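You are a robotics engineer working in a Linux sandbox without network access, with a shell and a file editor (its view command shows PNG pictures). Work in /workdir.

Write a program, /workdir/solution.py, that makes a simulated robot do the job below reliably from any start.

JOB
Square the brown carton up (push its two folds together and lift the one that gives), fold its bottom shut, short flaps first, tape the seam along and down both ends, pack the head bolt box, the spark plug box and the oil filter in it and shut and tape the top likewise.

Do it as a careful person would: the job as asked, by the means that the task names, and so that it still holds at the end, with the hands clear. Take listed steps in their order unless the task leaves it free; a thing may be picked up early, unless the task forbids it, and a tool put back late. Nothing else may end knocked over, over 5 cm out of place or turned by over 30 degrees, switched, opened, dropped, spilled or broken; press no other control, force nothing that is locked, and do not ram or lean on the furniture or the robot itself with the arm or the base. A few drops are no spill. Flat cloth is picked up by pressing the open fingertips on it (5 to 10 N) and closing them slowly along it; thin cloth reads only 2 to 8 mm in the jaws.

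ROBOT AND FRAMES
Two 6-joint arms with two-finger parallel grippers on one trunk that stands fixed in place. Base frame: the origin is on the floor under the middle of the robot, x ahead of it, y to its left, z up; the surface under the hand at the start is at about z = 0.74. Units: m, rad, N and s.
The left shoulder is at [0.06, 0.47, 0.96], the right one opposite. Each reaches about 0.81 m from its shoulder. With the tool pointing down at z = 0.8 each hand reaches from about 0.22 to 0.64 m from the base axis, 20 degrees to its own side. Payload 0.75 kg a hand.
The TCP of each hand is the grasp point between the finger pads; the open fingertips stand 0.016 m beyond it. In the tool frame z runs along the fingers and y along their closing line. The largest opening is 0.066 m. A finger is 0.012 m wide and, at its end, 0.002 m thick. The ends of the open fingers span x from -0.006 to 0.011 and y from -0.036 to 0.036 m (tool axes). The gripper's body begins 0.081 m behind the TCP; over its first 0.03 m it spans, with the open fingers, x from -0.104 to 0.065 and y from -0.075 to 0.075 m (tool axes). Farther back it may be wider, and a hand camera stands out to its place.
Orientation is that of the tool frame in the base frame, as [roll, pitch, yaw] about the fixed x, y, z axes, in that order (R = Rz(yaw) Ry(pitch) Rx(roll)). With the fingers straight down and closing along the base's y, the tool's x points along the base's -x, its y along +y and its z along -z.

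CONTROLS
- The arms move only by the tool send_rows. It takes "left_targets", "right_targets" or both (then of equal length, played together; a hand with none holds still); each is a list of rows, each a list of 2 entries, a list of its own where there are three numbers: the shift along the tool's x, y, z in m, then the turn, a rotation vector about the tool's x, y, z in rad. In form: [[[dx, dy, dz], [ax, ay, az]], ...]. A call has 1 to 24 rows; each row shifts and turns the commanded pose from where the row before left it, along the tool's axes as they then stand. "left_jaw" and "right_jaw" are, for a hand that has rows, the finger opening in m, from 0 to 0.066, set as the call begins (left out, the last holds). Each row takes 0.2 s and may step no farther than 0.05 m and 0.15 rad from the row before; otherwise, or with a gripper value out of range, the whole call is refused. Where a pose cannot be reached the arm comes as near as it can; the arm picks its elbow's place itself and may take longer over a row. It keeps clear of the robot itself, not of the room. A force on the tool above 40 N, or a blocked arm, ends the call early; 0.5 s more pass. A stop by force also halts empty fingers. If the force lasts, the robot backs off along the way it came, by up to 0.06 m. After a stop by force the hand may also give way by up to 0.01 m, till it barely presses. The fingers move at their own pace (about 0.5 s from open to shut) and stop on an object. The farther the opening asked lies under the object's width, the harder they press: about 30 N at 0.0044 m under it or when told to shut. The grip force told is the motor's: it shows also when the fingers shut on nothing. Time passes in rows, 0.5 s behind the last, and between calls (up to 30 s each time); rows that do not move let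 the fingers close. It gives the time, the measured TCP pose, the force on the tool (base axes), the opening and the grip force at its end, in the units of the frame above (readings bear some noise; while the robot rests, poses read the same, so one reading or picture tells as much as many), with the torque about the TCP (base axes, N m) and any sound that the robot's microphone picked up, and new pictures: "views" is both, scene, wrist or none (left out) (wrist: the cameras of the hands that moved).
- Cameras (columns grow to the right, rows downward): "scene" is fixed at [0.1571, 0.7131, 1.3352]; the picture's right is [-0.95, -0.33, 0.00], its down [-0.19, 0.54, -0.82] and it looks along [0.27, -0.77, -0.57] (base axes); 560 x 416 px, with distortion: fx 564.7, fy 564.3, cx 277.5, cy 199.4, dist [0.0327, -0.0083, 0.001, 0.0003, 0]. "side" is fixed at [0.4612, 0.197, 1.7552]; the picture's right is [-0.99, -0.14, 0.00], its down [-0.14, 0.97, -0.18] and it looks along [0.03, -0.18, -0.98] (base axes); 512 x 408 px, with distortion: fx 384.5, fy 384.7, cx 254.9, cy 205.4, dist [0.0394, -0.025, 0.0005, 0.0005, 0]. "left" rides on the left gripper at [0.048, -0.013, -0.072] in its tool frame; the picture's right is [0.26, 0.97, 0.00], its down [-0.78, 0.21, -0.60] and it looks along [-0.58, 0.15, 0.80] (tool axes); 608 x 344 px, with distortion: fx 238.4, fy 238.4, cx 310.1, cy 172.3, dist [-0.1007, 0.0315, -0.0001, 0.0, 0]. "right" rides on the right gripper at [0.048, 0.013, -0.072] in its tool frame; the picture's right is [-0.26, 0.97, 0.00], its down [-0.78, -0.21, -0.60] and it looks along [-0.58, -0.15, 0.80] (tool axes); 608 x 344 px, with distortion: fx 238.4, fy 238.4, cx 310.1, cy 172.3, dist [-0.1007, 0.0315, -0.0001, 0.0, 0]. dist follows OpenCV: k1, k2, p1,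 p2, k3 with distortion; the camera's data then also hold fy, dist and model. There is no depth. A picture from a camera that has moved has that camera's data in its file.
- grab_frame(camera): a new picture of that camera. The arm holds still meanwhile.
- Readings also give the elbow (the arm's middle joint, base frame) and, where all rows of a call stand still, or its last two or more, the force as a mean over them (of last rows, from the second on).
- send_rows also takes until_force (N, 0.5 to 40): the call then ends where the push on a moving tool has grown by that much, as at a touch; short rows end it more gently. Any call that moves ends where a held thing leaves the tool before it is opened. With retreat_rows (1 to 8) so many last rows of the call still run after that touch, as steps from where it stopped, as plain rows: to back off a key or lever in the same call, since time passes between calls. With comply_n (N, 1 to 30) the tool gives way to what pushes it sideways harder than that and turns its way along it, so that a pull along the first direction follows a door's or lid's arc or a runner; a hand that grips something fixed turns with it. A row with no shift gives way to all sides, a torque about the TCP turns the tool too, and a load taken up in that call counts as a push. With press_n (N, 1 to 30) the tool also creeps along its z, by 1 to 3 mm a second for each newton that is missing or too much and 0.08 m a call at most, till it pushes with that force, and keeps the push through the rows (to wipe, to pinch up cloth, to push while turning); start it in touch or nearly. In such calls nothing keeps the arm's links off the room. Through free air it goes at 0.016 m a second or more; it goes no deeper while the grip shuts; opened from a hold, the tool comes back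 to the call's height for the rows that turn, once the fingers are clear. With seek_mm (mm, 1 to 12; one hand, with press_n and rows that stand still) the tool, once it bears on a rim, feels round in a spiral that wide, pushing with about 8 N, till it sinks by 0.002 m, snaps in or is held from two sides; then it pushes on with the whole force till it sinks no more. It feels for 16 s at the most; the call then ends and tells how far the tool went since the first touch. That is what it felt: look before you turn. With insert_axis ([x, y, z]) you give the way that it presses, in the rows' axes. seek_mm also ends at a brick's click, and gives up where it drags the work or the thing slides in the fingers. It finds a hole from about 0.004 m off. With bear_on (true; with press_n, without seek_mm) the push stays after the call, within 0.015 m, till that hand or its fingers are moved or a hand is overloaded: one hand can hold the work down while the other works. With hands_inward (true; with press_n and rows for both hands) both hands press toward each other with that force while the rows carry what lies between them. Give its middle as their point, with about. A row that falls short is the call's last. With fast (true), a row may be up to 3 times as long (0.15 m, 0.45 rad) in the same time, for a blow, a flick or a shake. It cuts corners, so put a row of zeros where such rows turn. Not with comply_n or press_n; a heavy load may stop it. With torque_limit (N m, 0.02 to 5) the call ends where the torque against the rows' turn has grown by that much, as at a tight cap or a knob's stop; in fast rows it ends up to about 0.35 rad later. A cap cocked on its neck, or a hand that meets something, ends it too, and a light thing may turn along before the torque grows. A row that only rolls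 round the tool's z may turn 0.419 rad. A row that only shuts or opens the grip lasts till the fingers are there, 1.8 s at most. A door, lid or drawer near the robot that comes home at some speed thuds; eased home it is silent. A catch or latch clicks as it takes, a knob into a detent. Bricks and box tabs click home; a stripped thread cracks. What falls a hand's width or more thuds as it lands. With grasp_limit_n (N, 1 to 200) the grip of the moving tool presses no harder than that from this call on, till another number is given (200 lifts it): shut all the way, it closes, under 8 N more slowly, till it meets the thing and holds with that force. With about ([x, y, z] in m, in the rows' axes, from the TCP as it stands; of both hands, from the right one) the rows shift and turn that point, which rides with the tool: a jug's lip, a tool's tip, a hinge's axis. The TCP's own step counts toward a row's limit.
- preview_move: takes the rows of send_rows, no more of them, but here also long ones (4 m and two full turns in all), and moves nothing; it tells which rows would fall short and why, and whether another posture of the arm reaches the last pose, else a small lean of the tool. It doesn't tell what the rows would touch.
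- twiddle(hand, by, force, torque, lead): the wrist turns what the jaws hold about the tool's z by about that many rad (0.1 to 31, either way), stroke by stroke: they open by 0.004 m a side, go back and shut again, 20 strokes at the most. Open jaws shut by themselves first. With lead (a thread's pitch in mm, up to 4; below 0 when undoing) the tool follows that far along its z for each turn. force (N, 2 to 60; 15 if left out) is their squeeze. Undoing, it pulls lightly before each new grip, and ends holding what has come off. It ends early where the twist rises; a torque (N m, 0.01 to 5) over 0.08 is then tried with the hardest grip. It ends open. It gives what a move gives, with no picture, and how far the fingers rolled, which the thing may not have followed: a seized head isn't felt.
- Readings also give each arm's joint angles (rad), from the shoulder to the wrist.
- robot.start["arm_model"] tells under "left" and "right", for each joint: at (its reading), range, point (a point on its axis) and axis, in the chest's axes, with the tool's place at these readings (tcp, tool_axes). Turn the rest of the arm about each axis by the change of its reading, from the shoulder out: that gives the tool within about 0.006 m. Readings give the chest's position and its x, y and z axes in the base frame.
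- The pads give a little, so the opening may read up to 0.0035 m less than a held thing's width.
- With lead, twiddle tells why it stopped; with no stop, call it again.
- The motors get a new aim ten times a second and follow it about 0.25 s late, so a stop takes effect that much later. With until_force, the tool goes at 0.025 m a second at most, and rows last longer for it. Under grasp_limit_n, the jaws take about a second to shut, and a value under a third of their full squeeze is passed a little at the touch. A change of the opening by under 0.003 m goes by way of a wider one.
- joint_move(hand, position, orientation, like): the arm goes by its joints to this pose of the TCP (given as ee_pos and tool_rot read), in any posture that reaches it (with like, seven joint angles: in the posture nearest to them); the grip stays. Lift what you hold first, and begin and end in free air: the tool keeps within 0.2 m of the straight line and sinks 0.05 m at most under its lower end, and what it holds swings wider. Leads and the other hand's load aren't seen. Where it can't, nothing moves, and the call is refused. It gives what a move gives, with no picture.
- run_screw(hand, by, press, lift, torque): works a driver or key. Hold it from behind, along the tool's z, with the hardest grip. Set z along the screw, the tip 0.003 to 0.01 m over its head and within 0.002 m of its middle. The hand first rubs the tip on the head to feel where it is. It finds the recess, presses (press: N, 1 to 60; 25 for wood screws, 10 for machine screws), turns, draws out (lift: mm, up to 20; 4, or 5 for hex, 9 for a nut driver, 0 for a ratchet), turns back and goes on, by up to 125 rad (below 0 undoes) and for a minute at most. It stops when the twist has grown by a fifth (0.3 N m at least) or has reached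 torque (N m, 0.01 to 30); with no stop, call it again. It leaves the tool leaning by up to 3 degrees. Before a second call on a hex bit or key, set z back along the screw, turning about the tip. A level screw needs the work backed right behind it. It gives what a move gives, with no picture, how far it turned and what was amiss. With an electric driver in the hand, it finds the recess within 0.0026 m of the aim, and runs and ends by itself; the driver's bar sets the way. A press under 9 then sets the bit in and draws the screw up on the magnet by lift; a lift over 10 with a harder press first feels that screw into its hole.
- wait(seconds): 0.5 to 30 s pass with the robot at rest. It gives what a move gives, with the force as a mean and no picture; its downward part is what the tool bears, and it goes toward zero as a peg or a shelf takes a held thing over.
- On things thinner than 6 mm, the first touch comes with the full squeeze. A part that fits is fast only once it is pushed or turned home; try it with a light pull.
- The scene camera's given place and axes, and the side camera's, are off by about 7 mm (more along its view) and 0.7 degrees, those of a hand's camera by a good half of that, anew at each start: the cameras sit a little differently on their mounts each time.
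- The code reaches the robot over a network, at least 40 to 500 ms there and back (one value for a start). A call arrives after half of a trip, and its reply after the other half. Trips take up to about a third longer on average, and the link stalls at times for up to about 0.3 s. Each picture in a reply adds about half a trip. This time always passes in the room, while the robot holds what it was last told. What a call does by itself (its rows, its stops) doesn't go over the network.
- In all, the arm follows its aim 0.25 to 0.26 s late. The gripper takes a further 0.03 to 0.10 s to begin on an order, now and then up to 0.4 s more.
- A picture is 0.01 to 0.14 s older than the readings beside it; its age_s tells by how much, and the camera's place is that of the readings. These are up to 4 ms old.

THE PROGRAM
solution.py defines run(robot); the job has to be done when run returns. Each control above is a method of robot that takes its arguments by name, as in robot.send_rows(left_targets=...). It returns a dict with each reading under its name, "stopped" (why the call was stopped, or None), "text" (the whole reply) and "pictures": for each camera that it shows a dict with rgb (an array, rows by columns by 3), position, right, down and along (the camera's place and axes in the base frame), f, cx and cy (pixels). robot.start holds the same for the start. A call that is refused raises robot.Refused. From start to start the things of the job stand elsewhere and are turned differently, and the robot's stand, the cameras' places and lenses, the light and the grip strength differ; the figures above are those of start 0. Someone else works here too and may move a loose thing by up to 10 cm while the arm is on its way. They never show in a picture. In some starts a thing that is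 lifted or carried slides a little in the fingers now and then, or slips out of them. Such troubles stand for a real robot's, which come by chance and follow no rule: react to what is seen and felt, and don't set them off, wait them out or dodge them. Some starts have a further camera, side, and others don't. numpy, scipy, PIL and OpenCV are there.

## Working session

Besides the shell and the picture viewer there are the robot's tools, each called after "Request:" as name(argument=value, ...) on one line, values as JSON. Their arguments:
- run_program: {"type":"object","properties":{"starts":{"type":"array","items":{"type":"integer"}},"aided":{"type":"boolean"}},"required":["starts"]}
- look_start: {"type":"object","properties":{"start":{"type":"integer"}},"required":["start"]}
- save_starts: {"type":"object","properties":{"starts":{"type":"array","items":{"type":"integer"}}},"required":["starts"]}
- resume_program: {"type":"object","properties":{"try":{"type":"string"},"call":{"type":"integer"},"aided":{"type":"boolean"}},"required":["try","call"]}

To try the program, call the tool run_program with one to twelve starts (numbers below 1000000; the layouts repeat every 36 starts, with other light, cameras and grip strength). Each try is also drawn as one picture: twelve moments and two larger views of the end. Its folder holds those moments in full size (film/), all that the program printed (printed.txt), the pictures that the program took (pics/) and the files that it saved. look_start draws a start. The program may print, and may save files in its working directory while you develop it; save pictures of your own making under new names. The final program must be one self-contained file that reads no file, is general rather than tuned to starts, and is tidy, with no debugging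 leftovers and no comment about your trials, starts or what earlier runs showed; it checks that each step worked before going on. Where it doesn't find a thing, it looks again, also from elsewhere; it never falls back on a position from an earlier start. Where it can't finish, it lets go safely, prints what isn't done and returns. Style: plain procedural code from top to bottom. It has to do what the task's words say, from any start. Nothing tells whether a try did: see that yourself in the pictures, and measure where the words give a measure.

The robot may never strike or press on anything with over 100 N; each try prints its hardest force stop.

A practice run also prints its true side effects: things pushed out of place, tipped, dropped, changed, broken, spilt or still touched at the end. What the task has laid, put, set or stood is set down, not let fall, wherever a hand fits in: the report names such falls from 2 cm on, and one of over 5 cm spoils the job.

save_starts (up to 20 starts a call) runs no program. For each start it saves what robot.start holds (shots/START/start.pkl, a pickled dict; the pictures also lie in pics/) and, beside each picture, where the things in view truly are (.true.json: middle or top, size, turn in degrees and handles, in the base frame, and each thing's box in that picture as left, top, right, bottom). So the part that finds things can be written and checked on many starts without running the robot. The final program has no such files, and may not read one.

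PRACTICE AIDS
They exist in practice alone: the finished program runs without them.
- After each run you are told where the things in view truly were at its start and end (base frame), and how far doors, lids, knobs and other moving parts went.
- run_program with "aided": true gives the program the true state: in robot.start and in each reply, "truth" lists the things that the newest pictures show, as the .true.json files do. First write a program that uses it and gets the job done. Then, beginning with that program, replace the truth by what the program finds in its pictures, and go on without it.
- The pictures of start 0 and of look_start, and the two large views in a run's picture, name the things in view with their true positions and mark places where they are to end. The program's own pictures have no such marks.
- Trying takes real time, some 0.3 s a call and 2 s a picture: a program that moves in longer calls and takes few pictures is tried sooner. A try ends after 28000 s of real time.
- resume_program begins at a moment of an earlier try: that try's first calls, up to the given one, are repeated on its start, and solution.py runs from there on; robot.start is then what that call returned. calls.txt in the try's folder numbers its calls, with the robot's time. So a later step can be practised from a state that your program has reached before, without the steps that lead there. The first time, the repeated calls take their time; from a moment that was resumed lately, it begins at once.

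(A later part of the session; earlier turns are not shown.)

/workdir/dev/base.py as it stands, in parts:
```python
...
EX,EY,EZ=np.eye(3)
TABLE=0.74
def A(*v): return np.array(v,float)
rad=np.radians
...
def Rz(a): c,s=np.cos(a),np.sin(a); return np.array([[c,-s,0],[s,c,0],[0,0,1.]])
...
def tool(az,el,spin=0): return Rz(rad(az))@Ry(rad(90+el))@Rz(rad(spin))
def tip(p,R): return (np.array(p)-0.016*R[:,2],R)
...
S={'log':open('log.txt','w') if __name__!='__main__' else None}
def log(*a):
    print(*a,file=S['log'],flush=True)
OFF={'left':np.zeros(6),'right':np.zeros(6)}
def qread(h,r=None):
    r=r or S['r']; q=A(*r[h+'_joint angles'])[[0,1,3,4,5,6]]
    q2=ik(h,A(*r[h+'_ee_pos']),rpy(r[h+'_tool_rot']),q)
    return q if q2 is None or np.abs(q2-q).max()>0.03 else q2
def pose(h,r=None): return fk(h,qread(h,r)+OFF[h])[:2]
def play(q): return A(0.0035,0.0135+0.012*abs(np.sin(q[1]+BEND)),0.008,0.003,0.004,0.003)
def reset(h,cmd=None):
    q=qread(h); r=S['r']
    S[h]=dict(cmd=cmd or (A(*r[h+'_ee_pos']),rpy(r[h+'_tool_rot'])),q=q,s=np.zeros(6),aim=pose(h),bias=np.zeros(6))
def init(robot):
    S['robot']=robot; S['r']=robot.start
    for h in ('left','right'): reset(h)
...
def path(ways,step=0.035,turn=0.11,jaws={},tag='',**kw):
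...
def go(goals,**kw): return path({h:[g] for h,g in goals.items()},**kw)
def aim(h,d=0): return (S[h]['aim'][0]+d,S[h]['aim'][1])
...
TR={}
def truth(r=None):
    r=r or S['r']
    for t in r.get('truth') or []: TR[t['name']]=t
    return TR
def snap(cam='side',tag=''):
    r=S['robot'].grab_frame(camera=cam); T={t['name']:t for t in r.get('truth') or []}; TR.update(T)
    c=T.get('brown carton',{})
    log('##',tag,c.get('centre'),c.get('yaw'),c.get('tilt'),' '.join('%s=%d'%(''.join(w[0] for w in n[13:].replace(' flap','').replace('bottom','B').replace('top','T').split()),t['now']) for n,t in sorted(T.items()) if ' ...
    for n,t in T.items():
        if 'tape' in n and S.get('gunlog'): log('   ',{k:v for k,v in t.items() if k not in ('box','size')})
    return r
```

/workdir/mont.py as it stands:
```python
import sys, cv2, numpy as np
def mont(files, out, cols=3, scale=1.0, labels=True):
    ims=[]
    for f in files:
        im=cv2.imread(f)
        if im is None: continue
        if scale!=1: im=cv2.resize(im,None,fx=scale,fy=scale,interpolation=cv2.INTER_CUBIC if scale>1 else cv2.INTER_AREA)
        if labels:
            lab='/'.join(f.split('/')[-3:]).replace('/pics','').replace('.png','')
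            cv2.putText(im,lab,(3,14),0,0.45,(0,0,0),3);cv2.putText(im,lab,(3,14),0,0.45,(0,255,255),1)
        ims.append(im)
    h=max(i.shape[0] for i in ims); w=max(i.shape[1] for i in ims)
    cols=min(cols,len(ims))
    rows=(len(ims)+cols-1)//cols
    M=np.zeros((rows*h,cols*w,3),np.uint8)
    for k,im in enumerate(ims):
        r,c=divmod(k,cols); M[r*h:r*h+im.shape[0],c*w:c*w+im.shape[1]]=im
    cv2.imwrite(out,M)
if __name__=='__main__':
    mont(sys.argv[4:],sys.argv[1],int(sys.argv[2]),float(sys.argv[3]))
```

View /workdir/v/a.png

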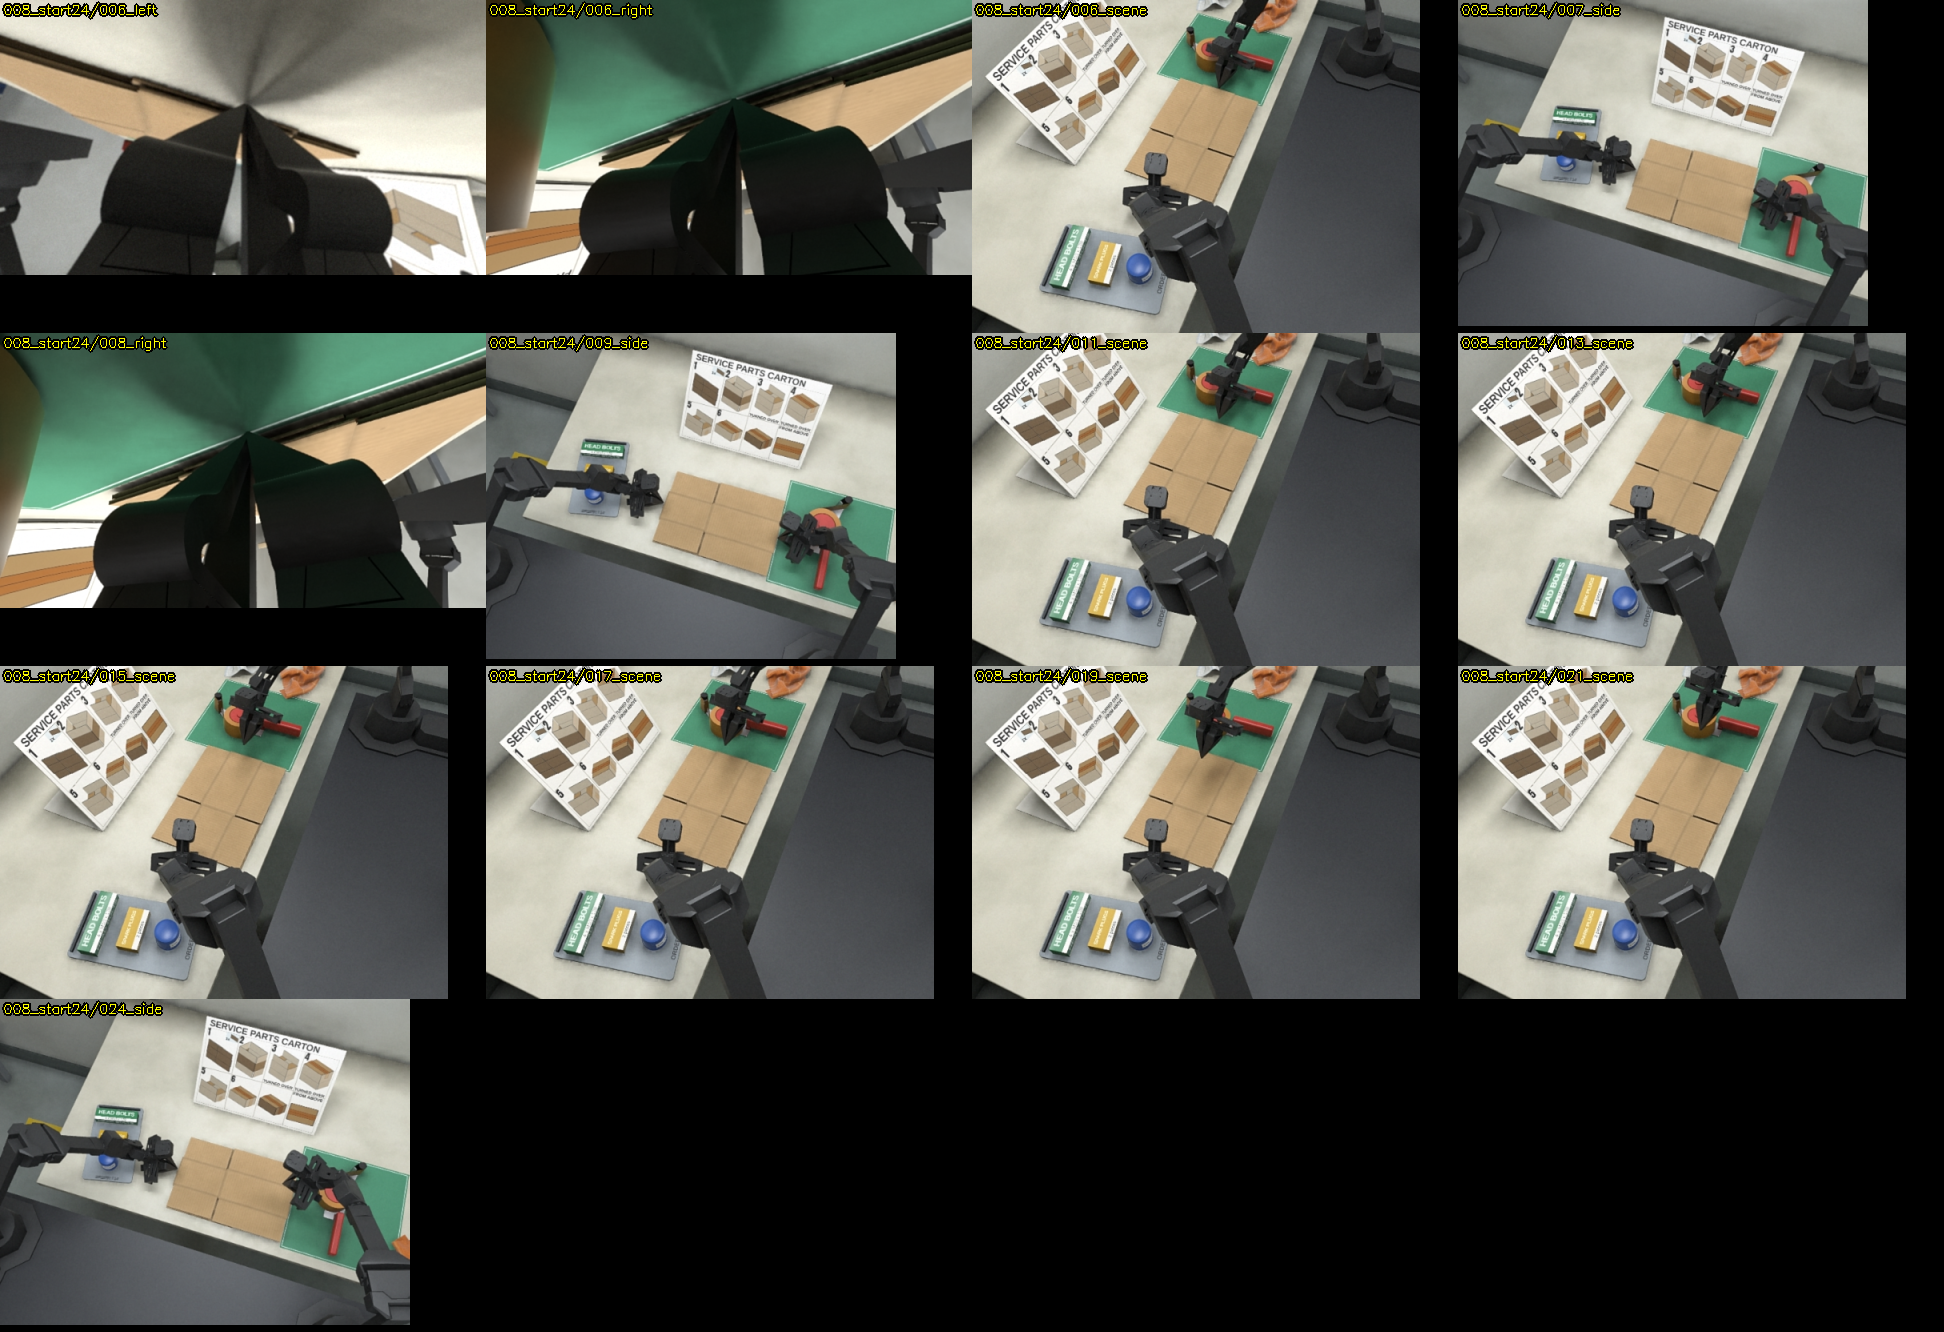

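```bash
cd /workdir; cat >> dev/base.py <<'E'
def learn(*hands):
    for h in hands: S[h]['bias']=S[h]['bias']+S[h]['q']-qread(h)
def fly(goals,**kw):
    r=go(goals,**kw); learn(*goals); return r
def touch(h,d,force=5,**kw):
    r=go({h:aim(h,d)},step=0.004,until_force=force,tag='touch',**kw)
    return r['stopped']
E
cat > dev/e2.py <<'E'
def run(robot):
    OFF['right']=A(-16.8,12.5,-15.9,30.7,38.3,37.5)/1000; OFF['left']=A(-12.4,-10.6,8.8,10.6,8.9,82.9)/1000
    init(robot); T=truth(); c=T['brown carton']
    yaw=c['yaw']; u=Rz(rad(yaw))[:,0]; v=Rz(rad(yaw))[:,1]; o=A(*c['centre'][:2],TABLE)
    P=lambda a,b,z: o+a*u+b*v+z*EZ
    RL=tool(yaw+15,45); RR=tool(yaw+180-10,55)
    fly({'left':tip(P(-0.13,0,0.12),RL),'right':tip(P(0.275,0,0.14),RR)},jaws={'left':0,'right':0})
    fly({'left':tip(P(-0.13,0,0.05),RL),'right':tip(P(0.275,0,0.05),RR)})
    fly({'left':tip(P(-0.13,0,0.02),RL),'right':tip(P(0.275,0,0.02),RR)},step=0.015)
    touch('left',-0.03*EZ); touch('right',-0.03*EZ)
    go({'left':aim('left',0.003*EZ),'right':aim('right',0.003*EZ)})
    go({'left':aim('left',0.012*u),'right':aim('right',-0.012*u)},step=0.004,views='wrist'); snap()
    touch('right',-0.03*u,8); snap()
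    go({'right':aim('right',-0.004*u)})
    go({'right':aim('right',-0.004*u+0.02*EZ)},step=0.004); snap('scene')
    last=10
    for a in (20,40,60,90):
        pts=[tip(P(0.11+0.14*np.cos(rad(b)),0,0.14*np.sin(rad(b))),RR) for b in np.arange(last+5,a+1,5)]; last=a
        path({'right':pts},step=0.015); snap('scene',a)
    go({'right':aim('right',0.09*u+0.02*EZ)},step=0.02); snap('scene','released')
    robot.wait(seconds=5); snap('side','5s')
E
cat dev/base.py dev/e2.py > solution.py; cat > show.sh <<'E'
#!/bin/bash
# show.sh cols scale [grep pattern] [skip]
R=${RUN:-$(ls -d /workdir/runs/* | tail -1)}
cut -c1-${W:-170} $R/log.txt | sed 's/(the readings are from.*//' | tail -n ${N:-70}
grep -A12 Traceback $R/printed.txt
python3 /workdir/mont.py /workdir/v/a.png ${1:-4} ${2:-0.7} $(ls $R/pics/*.png | grep -v '/000_' | grep -E "${3:-.}" | tail -n ${4:-16})
E
chmod +x show.sh
```

```text
(no output)
```

Request:
run_program(starts=[24], aided=true)

```text
start 24: the program ran to its end; ended at 32 s after 25 calls; force stops 0; side effects: none; picture: runs/009_start24/film.png
truly, at the start (base frame, m): brown carton middle [0.418, -0.036, 0.742], turned -90.0 degrees; head bolt box middle [0.532, 0.33, 0.763], turned -78.0 degrees; brown carton inside top [0.373, -0.036, 0.818], turned -90.0 degrees; spark plug box middle [0.454, 0.313, 0.761], turned -78.0 degrees; oil filter middle [0.376, 0.297, 0.775], turned -78.0 degrees; order board middle [0.449, 0.312, 0.749], turned -78.0 degrees; brown carton left bottom flap middle [0.333, -0.001, 0.748], turned to 0.0 degrees (shut 90.0, open 0.0); brown carton front bottom flap middle [0.329, -0.036, 0.742], turned to 0.0 degrees (shut 90.0, open 0.0); brown carton left wall middle [0.418, -0.001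, 0.748], turned to 2.0 degrees (shut 90.0, open 0.0); brown carton back bottom flap middle [0.329, -0.186, 0.751], turned to 0.0 degrees (shut 90.0, open 0.0); brown carton back wall middle [0.418, -0.186, 0.751], turned to 178.0 degrees (shut 90.0, open 0.0); brown carton left top flap middle [0.503, -0.001, 0.748], turned to 0.0 degrees (shut 90.0, open 0.0); brown carton front top flap middle [0.507, -0.036, 0.742], turned to 0.0 degrees (shut 90.0, open 0.0); brown carton back top flap middle [0.507, -0.186, 0.751], turned to 0.0 degrees (shut 90.0, open 0.0); red tape gun middle [0.448, -0.42, 0.769], turned 0.0 degrees
truly, at the end (base frame, m): brown carton middle [0.418, -0.036, 0.742], turned -90.0 degrees; head bolt box middle [0.532, 0.33, 0.763], turned -78.0 degrees; brown carton inside top [0.373, -0.036, 0.818], turned -90.0 degrees; spark plug box middle [0.454, 0.313, 0.761], turned -78.0 degrees; oil filter middle [0.376, 0.297, 0.775], turned -78.0 degrees; brown carton left wall middle [0.418, -0.001, 0.748], turned to 2.0 degrees (shut 90.0, open 0.0); brown carton left bottom flap middle [0.333, -0.001, 0.748], turned to 0.0 degrees (shut 90.0, open 0.0); brown carton left top flap middle [0.503, -0.001, 0.748], turned to 0.0 degrees (shut 90.0, open 0.0); brown carton front bottom flap middle [0.329, -0.036, 0.742], turned to 0.0 degrees (shut 90.0, open 0.0); brown carton front top flap middle [0.507, -0.036, 0.742], turned to 0.0 degrees (shut 90.0, open 0.0); brown carton back wall middle [0.418, -0.186, 0.751], turned to 178.0 degrees (shut 90.0, open 0.0); brown carton back bottom flap middle [0.329, -0.186, 0.751], turned to 0.0 degrees (shut 90.0, open 0.0); brown carton back top flap middle [0.507, -0.186, 0.751], turned to 0.0 degrees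 (shut 90.0, open 0.0); order board middle [0.449, 0.312, 0.749], turned -78.0 degrees; red tape gun middle [0.448, -0.42, 0.769], turned 0.0 degrees; leaflet middle [0.768, -0.101, 0.873], turned -90.0 degrees
truly, parts that move: brown carton left bottom flap turns from 90 (shut) to 0 (open) degrees: 0 at the start, 0 to 0 on the way, 0 at the end; brown carton front bottom flap turns from 90 (shut) to 0 (open) degrees: 0 at the start, 0 to 0 on the way, 0 at the end; brown carton left wall turns from 90 (shut) to 0 (open) degrees: 2 at the start, 2 to 2 on the way, 2 at the end; brown carton back bottom flap turns from 90 (shut) to 0 (open) degrees: 0 at the start, 0 to 0 on the way, 0 at the end; brown carton back wall turns from 90 (shut) to 0 (open) degrees: 178 at the start, 178 to 178 on the way, 178 at the end; brown carton left top flap turns from 90 (shut) to 0 (open) degrees: 0 at the start, 0 to 0 on the way, 0 at the end; brown carton front top flap turns from 90 (shut) to 0 (open) degrees: 0 at the start, 0 to 0 on the way, 0 at the end; brown carton back top flap turns from 90 (shut) to 0 (open) degrees: 0 at the start, 0 to 0 on the way, 0 at the end
```

```bash
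cd /workdir; ./show.sh 4 0.7
```

```text
 l t 3.6 at [0.413 0.107 0.868] err [-2  2 -3] rot [ 0.6  0.  -0.2] F [-8  6  1] gap 0.0
 r t 3.6 at [ 0.416 -0.318  0.891] err [-1  2 -2] rot [ 0.7  0.5 -0.2] F [-10   0   0] gap 0.0
 l t 4.9 at [0.416 0.104 0.8  ] err [ 1 -1 -2] rot [0.2 0.1 0.1] F [-6  6  4] gap 0.0
 r t 4.9 at [ 0.416 -0.32   0.805] err [0 0 2] rot [ 0.3 -0.   0. ] F [3 0 3] gap 0.0
 l t 6.0 at [0.414 0.104 0.771] err [-1 -1  0] rot [-0.   0.1 -0.5] F [-6  5  4] gap 0.0
 r t 6.0 at [ 0.416 -0.319  0.772] err [-1  1 -1] rot [ 0.1  0.2 -0.2] F [-7 -2  5] gap 0.0
TEXT ["stopped in row 5 (left hand): the force on the tool changed by as much as was asked; the commanded pose now lies on the row's line, as far along as the tool got"]
touch l t 7.6 at [0.417 0.104 0.761] err [ 2 -1 20] rot [-0.7  0.1  0.3] F [1 0 1] gap 0.0
TEXT ["stopped in row 3 (right hand): the force on the tool changed by as much as was asked; the commanded pose now lies on the row's line, as far along as the tool got"]
touch r t 8.9 at [ 0.416 -0.32   0.77 ] err [ 0  0 27] rot [-0.1  0.2 -0.1] F [ 0  0 -2] gap 0.0
 l t 9.7 at [0.416 0.105 0.762] err [-2  1 -2] rot [ 0.5  0.3 -0.3] F [ 5 -4 -8] gap 0.0
 r t 9.7 at [ 0.416 -0.319  0.775] err [0 1 1] rot [0.1 0.1 0.1] F [ 7  0 -6] gap 0.0
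 l t 11.2 at [0.417 0.095 0.762] err [ 0  2 -3] rot [ 0.6  0.1 -0.1] F [-7  9  7] gap 0.0
 r t 11.2 at [ 0.416 -0.308  0.771] err [ 0 -1 -2] rot [ 0.1  0.  -0.2] F [-6 -2  5] gap 0.0
##  [0.418, -0.036, 0.742] -90.0 0 bB=0 bT=0 bw=178 fB=0 lB=0 lT=0 lw=2 rB=0 rT=0 rw=2
touch r t 13.8 at [ 0.414 -0.278  0.771] err [-2 -1 -2] rot [-0.   0.6  0.1] F [-7 -3  4] gap 0.0
##  [0.418, -0.036, 0.742] -90.0 0 bB=0 bT=0 bw=178 fB=0 lB=0 lT=0 lw=2 rB=0 rT=0 rw=2
 r t 14.9 at [ 0.414 -0.275  0.771] err [-2 -2 -2] rot [-0.1  0.6  0.1] F [-7 -3  4] gap 0.0
 r t 16.7 at [ 0.416 -0.27   0.795] err [-1  0  2] rot [-0.2 -0.   0.2] F [-1 -1 -5] gap 0.0
##  [0.418, -0.036, 0.742] -90.0 0 bB=0 bT=0 bw=178 fB=0 fT=0 lB=0 lT=0 lw=2 rB=0 rT=0 rw=2
 r t 18.2 at [ 0.416 -0.286  0.801] err [-1  0  0] rot [0.1 0.1 0.2] F [-2  0 -6] gap 0.0
## 20 [0.418, -0.036, 0.742] -90.0 0 bB=0 bT=0 bw=178 fB=0 lB=0 lT=0 lw=2 rB=0 rT=0 rw=2
 r t 19.9 at [ 0.415 -0.264  0.843] err [-2 -2  0] rot [-0.2  0.2  0.1] F [-2 -1 -6] gap 0.0
## 40 [0.418, -0.036, 0.742] -90.0 0 bB=0 bT=0 bw=178 fB=0 fT=0 lB=0 lT=0 lw=2 rB=0 rT=0 rw=2
 r t 21.5 at [ 0.415 -0.228  0.874] err [-1 -3 -1] rot [-0.6  0.   0.2] F [-2 -1 -6] gap 0.0
## 60 [0.418, -0.036, 0.742] -90.0 0 bB=0 bT=0 bw=178 fB=0 fT=0 lB=0 lT=0 lw=2 rB=0 rT=0 rw=2
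 r t 23.6 at [ 0.415 -0.157  0.888] err [-2 -2 -5] rot [-0.7  0.5  0.1] F [-8 -6  2] gap 0.0
## 90 [0.418, -0.036, 0.742] -90.0 0 bB=0 bT=0 bw=178 fB=0 fT=0 lB=0 lT=0 lw=2 rB=0 rT=0 rw=2
 r t 25.5 at [ 0.414 -0.246  0.912] err [-2 -1 -1] rot [-0.1  0.1 -0.1] F [ 9  4 -2] gap 0.0
## released [0.418, -0.036, 0.742] -90.0 0 bB=0 bT=0 bw=178 fB=0 fT=0 lB=0 lT=0 lw=2 rB=0 rT=0 rw=2
## 5s [0.418, -0.036, 0.742] -90.0 0 bB=0 bT=0 bw=178 fB=0 fT=0 lB=0 lT=0 lw=2 rB=0 rT=0 rw=2
```

View /workdir/v/a.png

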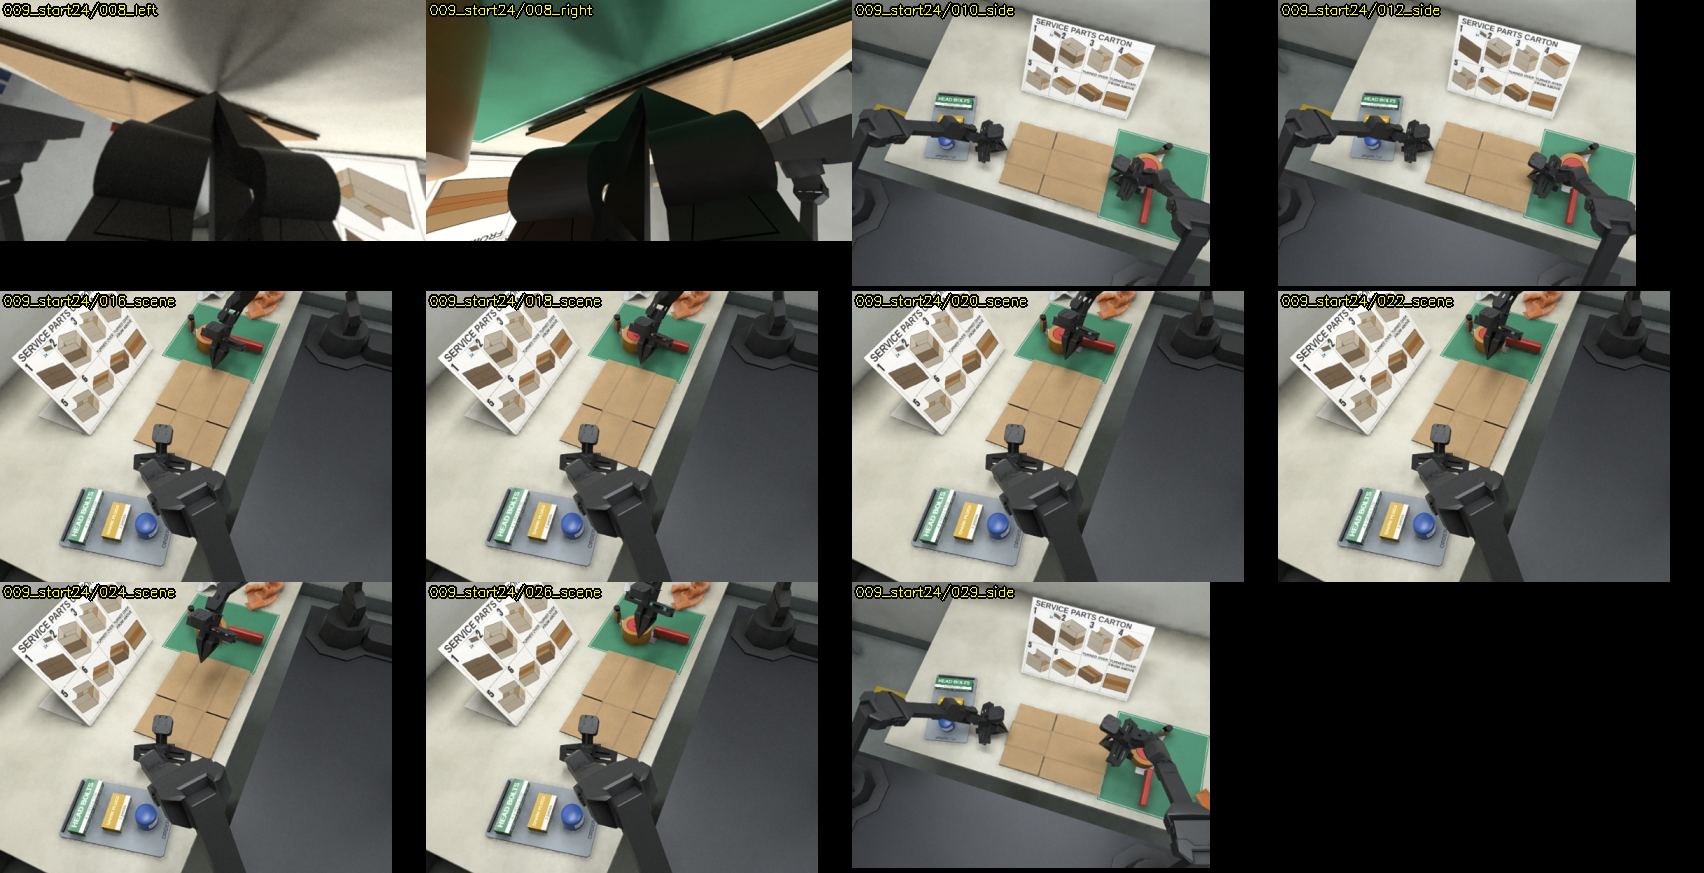

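```bash
cd /workdir; cat >> dev/base.py <<'E'
def lag(h,d): return (S[h]['aim'][0]-pose(h)[0])@d
def feel(dirs,most,step=0.004,limit=0.0035):
    """advance the hands in small steps until each lags; returns hand -> contact position"""
    hit={}; base={h:lag(h,d) for h,d in dirs.items()}
    for k in range(int(most/step+0.5)):
        live={h:d for h,d in dirs.items() if h not in hit}
        if not live: break
        go({h:aim(h,d*step) for h,d in live.items()},tag='feel')
        for h,d in live.items():
            if lag(h,d)-base[h]>limit: hit[h]=pose(h)[0]
    return hit
E
python3 - <<'E'
s=open('/workdir/dev/e2.py').read()
a=s.index("    touch('left'"); b=s.index("    last=10")
s=s[:a]+'''    hit=feel({'left':-EZ,'right':-EZ},0.03)
    go({h:aim(h,(hit[h][2]+0.002-aim(h)[0][2])*EZ) for h in hit})
    go({'left':aim('left',0.012*u),'right':aim('right',-0.010*u)},step=0.004,views='wrist'); snap()
    feel({'right':-u},0.03,limit=0.005); snap()
    go({'right':aim('right',-0.004*u+0.02*EZ)},step=0.004); snap('scene')
'''+s[b:]
open('/workdir/dev/e2.py','w').write(s)
E
cat dev/base.py dev/e2.py > solution.py
```

```text
(no output)
```

Request:
run_program(starts=[24], aided=true)

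```text
start 24: the program ran to its end; ended at 33 s after 30 calls; force stops 0; side effects: none; picture: runs/010_start24/film.png
truly, at the start (base frame, m): brown carton middle [0.418, -0.036, 0.742], turned -90.0 degrees; head bolt box middle [0.532, 0.33, 0.763], turned -78.0 degrees; brown carton inside top [0.373, -0.036, 0.818], turned -90.0 degrees; spark plug box middle [0.454, 0.313, 0.761], turned -78.0 degrees; oil filter middle [0.376, 0.297, 0.775], turned -78.0 degrees; order board middle [0.449, 0.312, 0.749], turned -78.0 degrees; brown carton left bottom flap middle [0.333, -0.001, 0.748], turned to 0.0 degrees (shut 90.0, open 0.0); brown carton front bottom flap middle [0.329, -0.036, 0.742], turned to 0.0 degrees (shut 90.0, open 0.0); brown carton left wall middle [0.418, -0.001, 0.748], turned to 2.0 degrees (shut 90.0, open 0.0); brown carton back bottom flap middle [0.329, -0.186, 0.751], turned to 0.0 degrees (shut 90.0, open 0.0); brown carton back wall middle [0.418, -0.186, 0.751], turned to 178.0 degrees (shut 90.0, open 0.0); brown carton left top flap middle [0.503, -0.001, 0.748], turned to 0.0 degrees (shut 90.0, open 0.0); brown carton front top flap middle [0.507, -0.036, 0.742], turned to 0.0 degrees (shut 90.0, open 0.0); brown carton back top flap middle [0.507, -0.186, 0.751], turned to 0.0 degrees (shut 90.0, open 0.0); red tape gun middle [0.448, -0.42, 0.769], turned 0.0 degrees
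truly, at the end (base frame, m): brown carton middle [0.422, -0.031, 0.742], turned -90.0 degrees; head bolt box middle [0.532, 0.33, 0.763], turned -78.0 degrees; brown carton inside top [0.377, -0.031, 0.818], turned -90.0 degrees; spark plug box middle [0.454, 0.313, 0.761], turned -78.0 degrees; oil filter middle [0.376, 0.297, 0.775], turned -78.0 degrees; brown carton left wall middle [0.422, 0.014, 0.782], turned to 29.4 degrees (shut 90.0, open 0.0); brown carton left bottom flap middle [0.337, 0.014, 0.782], turned to 0.0 degrees (shut 90.0, open 0.0); brown carton left top flap middle [0.507, 0.015, 0.782], turned to 0.0 degrees (shut 90.0, open 0.0); brown carton back wall middle [0.422, -0.162, 0.819], turned to 150.6 degrees (shut 90.0, open 0.0); brown carton front bottom flap middle [0.333, -0.032, 0.742], turned to 0.0 degrees (shut 90.0, open 0.0); brown carton back bottom flap middle [0.334, -0.162, 0.819], turned to -0.0 degrees (shut 90.0, open 0.0); brown carton front top flap middle [0.511, -0.031, 0.742], turned to 0.0 degrees (shut 90.0, open 0.0); brown carton back top flap middle [0.511, -0.162, 0.819], turned to -0.0 degrees (shut 90.0, open 0.0); brown carton right bottom flap middle [0.338, -0.208, 0.779], turned to -0.0 degrees (shut 90.0, open 0.0); brown carton right top flap middle [0.508, -0.207, 0.779], turned to -0.0 degrees (shut 90.0, open 0.0); order board middle [0.449, 0.312, 0.749], turned -78.0 degrees
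truly, parts that move: brown carton left bottom flap turns from 90 (shut) to 0 (open) degrees: 0 at the start, 0 to 0 on the way, 0 at the end; brown carton front bottom flap turns from 90 (shut) to 0 (open) degrees: 0 at the start, 0 to 0 on the way, 0 at the end; brown carton left wall turns from 90 (shut) to 0 (open) degrees: 2 at the start, 2 to 87.3 on the way, 29.4 at the end; brown carton back bottom flap turns from 90 (shut) to 0 (open) degrees: 0 at the start, 0 to 0 on the way, -0 at the end; brown carton back wall turns from 90 (shut) to 0 (open) degrees: 178 at the start, 92.8 to 178 on the way, 150.6 at the end; brown carton left top flap turns from 90 (shut) to 0 (open) degrees: 0 at the start, 0 to 0 on the way, 0 at the end; brown carton front top flap turns from 90 (shut) to 0 (open) degrees: 0 at the start, 0 to 0.1 on the way, 0 at the end; brown carton back top flap turns from 90 (shut) to 0 (open) degrees: 0 at the start, 0 to 0 on the way, -0 at the end
```

```bash
cd /workdir; N=36 ./show.sh 4 0.7 . 12
```

```text
 l t 4.9 at [0.416 0.104 0.8  ] err [ 1 -1 -2] rot [0.2 0.1 0.1] F [-6  6  4] gap 0.0
 r t 4.9 at [ 0.416 -0.32   0.805] err [0 0 2] rot [ 0.3  0.1 -0.2] F [3 0 3] gap 0.0
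 l t 6.0 at [0.414 0.103 0.771] err [-1 -1  0] rot [-0.   0.1 -0.3] F [-6  5  4] gap 0.0
 r t 6.0 at [ 0.416 -0.319  0.772] err [ 0  1 -1] rot [-0.   0.2  0.2] F [-7 -2  5] gap 0.0
feel l t 6.8 at [0.418 0.104 0.768] err [ 3 -1  1] rot [-0.4 -0.4  0.2] F [-4  2  5] gap 0.0
feel r t 6.8 at [ 0.416 -0.319  0.769] err [ 0  1 -1] rot [0.  0.4 0.4] F [-7 -1  5] gap 0.0
feel l t 7.7 at [0.418 0.105 0.764] err [3 0 1] rot [-0.4 -0.5  0.1] F [-3  3  4] gap 0.0
feel r t 7.7 at [ 0.416 -0.319  0.764] err [ 0  1 -1] rot [0.  0.2 0.3] F [-7 -2  5] gap 0.0
feel l t 8.5 at [0.418 0.105 0.762] err [3 0 2] rot [-0.5 -0.5  0.3] F [-7  6  8] gap 0.0
feel r t 8.5 at [ 0.416 -0.319  0.76 ] err [ 0  1 -1] rot [0.  0.2 0.4] F [-7 -1  5] gap 0.0
feel l t 9.4 at [0.418 0.104 0.761] err [ 3 -1  6] rot [-0.9 -0.7  0.3] F [-10  10  14] gap 0.0
feel r t 9.4 at [ 0.416 -0.319  0.757] err [ 0  1 -1] rot [0.  0.2 0.3] F [-6 -2  5] gap 0.0
feel r t 10.2 at [ 0.417 -0.319  0.756] err [1 1 3] rot [ 0.2 -0.3  0.7] F [-12  -5  17] gap 0.0
 l t 11.3 at [0.417 0.107 0.766] err [2 2 3] rot [-0.2 -0.4  0.3] F [ 8 -6 -8] gap 0.0
 r t 11.3 at [ 0.416 -0.319  0.762] err [0 1 4] rot [ 0.1 -0.5  0.2] F [ 9  1 -6] gap 0.0
 l t 12.6 at [0.418 0.096 0.763] err [3 3 0] rot [-0.2  0.   0.5] F [-6  6  5] gap 0.0
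 r t 12.6 at [ 0.416 -0.308  0.758] err [-1  2  0] rot [ 0.3 -0.1 -0.1] F [-7 -2  5] gap 0.0
##  [0.418, -0.036, 0.742] -90.0 0 bB=0 bT=0 bw=178 fB=0 lB=0 lT=0 lw=2 rB=0 rT=0 rw=2
feel r t 13.8 at [ 0.416 -0.305  0.757] err [-1  1 -1] rot [ 0.1 -0.2  0. ] F [-7 -3  4] gap 0.0
feel r t 14.6 at [ 0.416 -0.3    0.757] err [ 0  2 -1] rot [ 0.1 -0.2  0.2] F [-7 -3  6] gap 0.0
feel r t 15.4 at [ 0.417 -0.299  0.757] err [ 1 -1 -1] rot [-0.1 -0.3 -0.2] F [-7 -6  4] gap 0.0
feel r t 16.3 at [ 0.419 -0.298  0.757] err [ 2 -4 -2] rot [-0.2 -0.2 -0.6] F [-7 -9  6] gap 0.0
##  [0.419, -0.027, 0.742] -90.0 0 bT=0 bw=178 fB=0 fT=0 lB=0 lT=0 lw=2 rB=0 rT=0 rw=2
 r t 18.4 at [ 0.419 -0.296  0.778] err [ 3 -6  0] rot [-0.3 -0.5 -0.6] F [ 6 -7 -8] gap 0.0
##  [0.42, -0.026, 0.748] -90.0 3 bT=0 bw=178 fB=0 fT=0 lB=0 lT=0 lw=2 rB=0 rT=0 rw=2
 r t 19.6 at [ 0.42  -0.293  0.801] err [ 4 -7  0] rot [-0.6 -0.6 -0.5] F [-2 -9 -5] gap 0.0
## 20 [0.421, -0.025, 0.754] -90.0 7 bT=0 bw=178 fB=0 fT=0 lB=0 lT=0 lw=2 rB=0 rT=0 rw=2
 r t 21.3 at [ 0.426 -0.278  0.847] err [ 10 -16   4] rot [-0.7 -1.7 -1.5] F [  0 -15  -2] gap 0.0
## 40 [0.425, -0.023, 0.751] -90.0 5 bB=0 bT=0 bw=154 fB=0 fT=0 lB=0 lT=0 lw=25 rB=0 rT=0 rw=25
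 r t 23.0 at [ 0.42  -0.229  0.879] err [ 4 -4  5] rot [ 0.  -1.2 -0.4] F [-2 -6 -3] gap 0.0
## 60 [0.425, -0.026, 0.742] -90.0 0 bB=0 bT=0 bw=123 fB=0 fT=0 lB=0 lT=0 lw=56 rB=0 rT=0 rw=56
 r t 25.1 at [ 0.423 -0.157  0.905] err [ 7 -2 12] rot [ 0.7 -1.7 -0.6] F [-6 -7 10] gap 0.0
## 90 [0.426, -0.028, 0.742] -89.0 0 bB=0 bT=0 bw=92 fB=0 fT=0 lB=0 lT=0 lw=87 rB=0 rT=0 rw=87
 r t 26.9 at [ 0.417 -0.244  0.915] err [0 1 2] rot [ 0.3 -0.8  0.1] F [ 9  5 -4] gap 0.0
## released [0.422, -0.031, 0.742] -90.0 0 bB=0 bT=0 bw=150 fB=0 fT=0 lB=0 lT=0 lw=29 rB=0 rT=0 rw=29
## 5s [0.422, -0.031, 0.742] -90.0 0 bB=0 bT=0 bw=150 fB=0 fT=0 lB=0 lT=0 lw=29 rB=0 rT=0 rw=29
```

View /workdir/v/a.png

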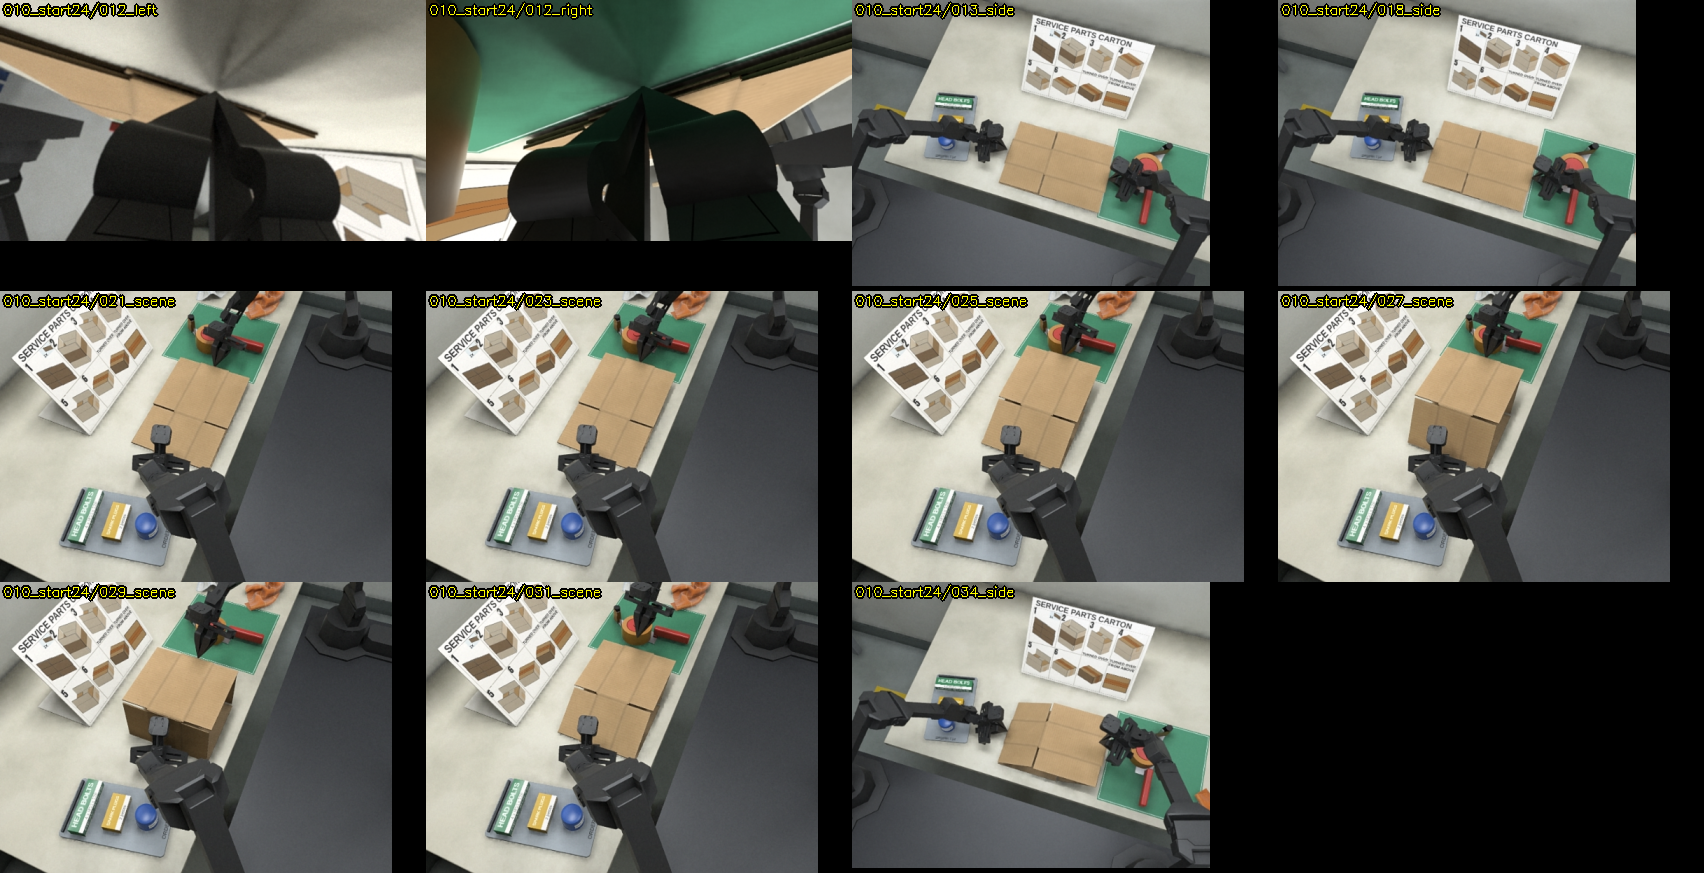

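```bash
cd /workdir
cat >> dev/base.py <<'E'
import pickle,base64
class Counter:
    def __init__(s,r,n): s._r=r; s.n=n
    def __getattr__(s,k):
        v=getattr(s._r,k)
        if k in ('start','Refused'): return v
        def f(*a,**kw):
            s.n+=1; return v(*a,**kw)
        return f
K={}
def mark(name):
    st=dict(left=S['left'],right=S['right'],OFF=OFF,K=K,TR=TR,n=S['robot'].n,name=name,r={k:v for k,v in S['r'].items() if k not in ('pictures','truth')})
    pickle.dump(st,open(f'mark_{name}.pkl','wb')); log('MARK',name,S['robot'].n)
def begin(robot):
    st=pickle.loads(base64.b64decode(RESUME)) if RESUME else None
    init(Counter(robot,st['n'] if st else 0))
    if not st: return None
    S['left'],S['right'],S['r']=st['left'],st['right'],st['r']; OFF.update(st['OFF']); K.update(st['K']); TR.update(st['TR'])
    return st['name']
def stages(robot,fs):
    at=begin(robot); names=[f.__name__ for f in fs]
    for f in fs[names.index(at)+1 if at else 0:]:
        f(); mark(f.__name__)
E
cat > mk.py <<'E'
#!/usr/bin/env python3
# mk.py files... [@run:mark]
import sys,base64,pickle,glob
out='';res='RESUME=None\n'
for a in sys.argv[1:]:
    if a.startswith('@'):
        run,m=a[1:].split(':'); d=sorted(glob.glob(f'/workdir/runs/{run}*'))[-1]; b=open(f'{d}/mark_{m}.pkl','rb').read()
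        res='RESUME=%r\n'%base64.b64encode(b).decode(); print('resume',d.split('/')[-1],pickle.loads(b)['n'])
    else: out+=open(f'/workdir/dev/{a}.py').read()
open('/workdir/solution.py','w').write(res+out); compile(res+out,'s','exec')
E
chmod +x mk.py
cat > dev/e2.py <<'E'
def carton():
    o,yaw=K['o'],K['yaw']; u=Rz(rad(yaw))[:,0]; v=Rz(rad(yaw))[:,1]
    return u,v,(lambda a,b,z: o+a*u+b*v+z*EZ)
def opened():
    OFF['right']=A(-16.8,12.5,-15.9,30.7,38.3,37.5)/1000; OFF['left']=A(-12.4,-10.6,8.8,10.6,8.9,82.9)/1000
    for h in OFF: reset(h)
    T=truth(); c=T['brown carton']; yaw=K['yaw']=c['yaw']; K['o']=A(*c['centre'][:2],TABLE); u,v,P=carton()
    RL=tool(yaw+15,45); RR=tool(yaw+180-10,55)
    fly({'left':tip(P(-0.13,0,0.12),RL),'right':tip(P(0.275,0,0.14),RR)},jaws={'left':0,'right':0})
    fly({'left':tip(P(-0.13,0,0.05),RL),'right':tip(P(0.275,0,0.05),RR)})
    fly({'left':tip(P(-0.13,0,0.02),RL),'right':tip(P(0.275,0,0.02),RR)},step=0.015)
    hit=feel({'left':-EZ,'right':-EZ},0.03)
    go({h:aim(h,(hit[h][2]+0.002-aim(h)[0][2])*EZ) for h in hit})
    go({'left':aim('left',0.017*u),'right':aim('right',-0.010*u)},step=0.004)
    feel({'right':-u},0.03,limit=0.005)
    pl=aim('left')[0]; pr=aim('right')[0]; K['pr']=pr
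    W={'left':[],'right':[]}
    for b in rad(np.arange(5,91,5)):
        d=0.15*(1-np.cos(b)); e=0.008*min(1,b/0.3)*np.cos(b)
        W['left'].append((pl+u*(d*0.8+e),RL)); W['right'].append((pr-u*d*0.2+EZ*(0.15*np.sin(b)-0.004-0.008*np.sin(b)),RR))
    for i in range(0,18,6): path({h:W[h][i:i+6] for h in W},step=0.015); snap('scene')
def overbent():
    u,v,P=carton(); p,R=aim('right'); hinge=p-0.15*EZ
    go({'left':aim('left',-0.03*u)},step=0.02); snap('scene')
    go({'left':aim('left',-0.06*u-0.08*v+0.15*EZ)})
    last=90
    for a in (110,130,145):
        path({'right':[(hinge+0.15*(u*np.cos(b)+EZ*np.sin(b)),R) for b in rad(np.arange(last+5,a+1,5))]},step=0.015); snap('scene',a); last=a
    path({'right':[(hinge+0.15*(u*np.cos(b)+EZ*np.sin(b)),R) for b in rad(np.arange(140,109,-5))]},step=0.015); snap('scene',110)
    go({'right':aim('right',0.04*u+0.06*EZ)},step=0.02); snap('scene','released')
    S['robot'].wait(seconds=5); snap('side','5s')
def run(robot): stages(robot,[opened,overbent])
E
./mk.py base e2
```

```text
(no output)
```

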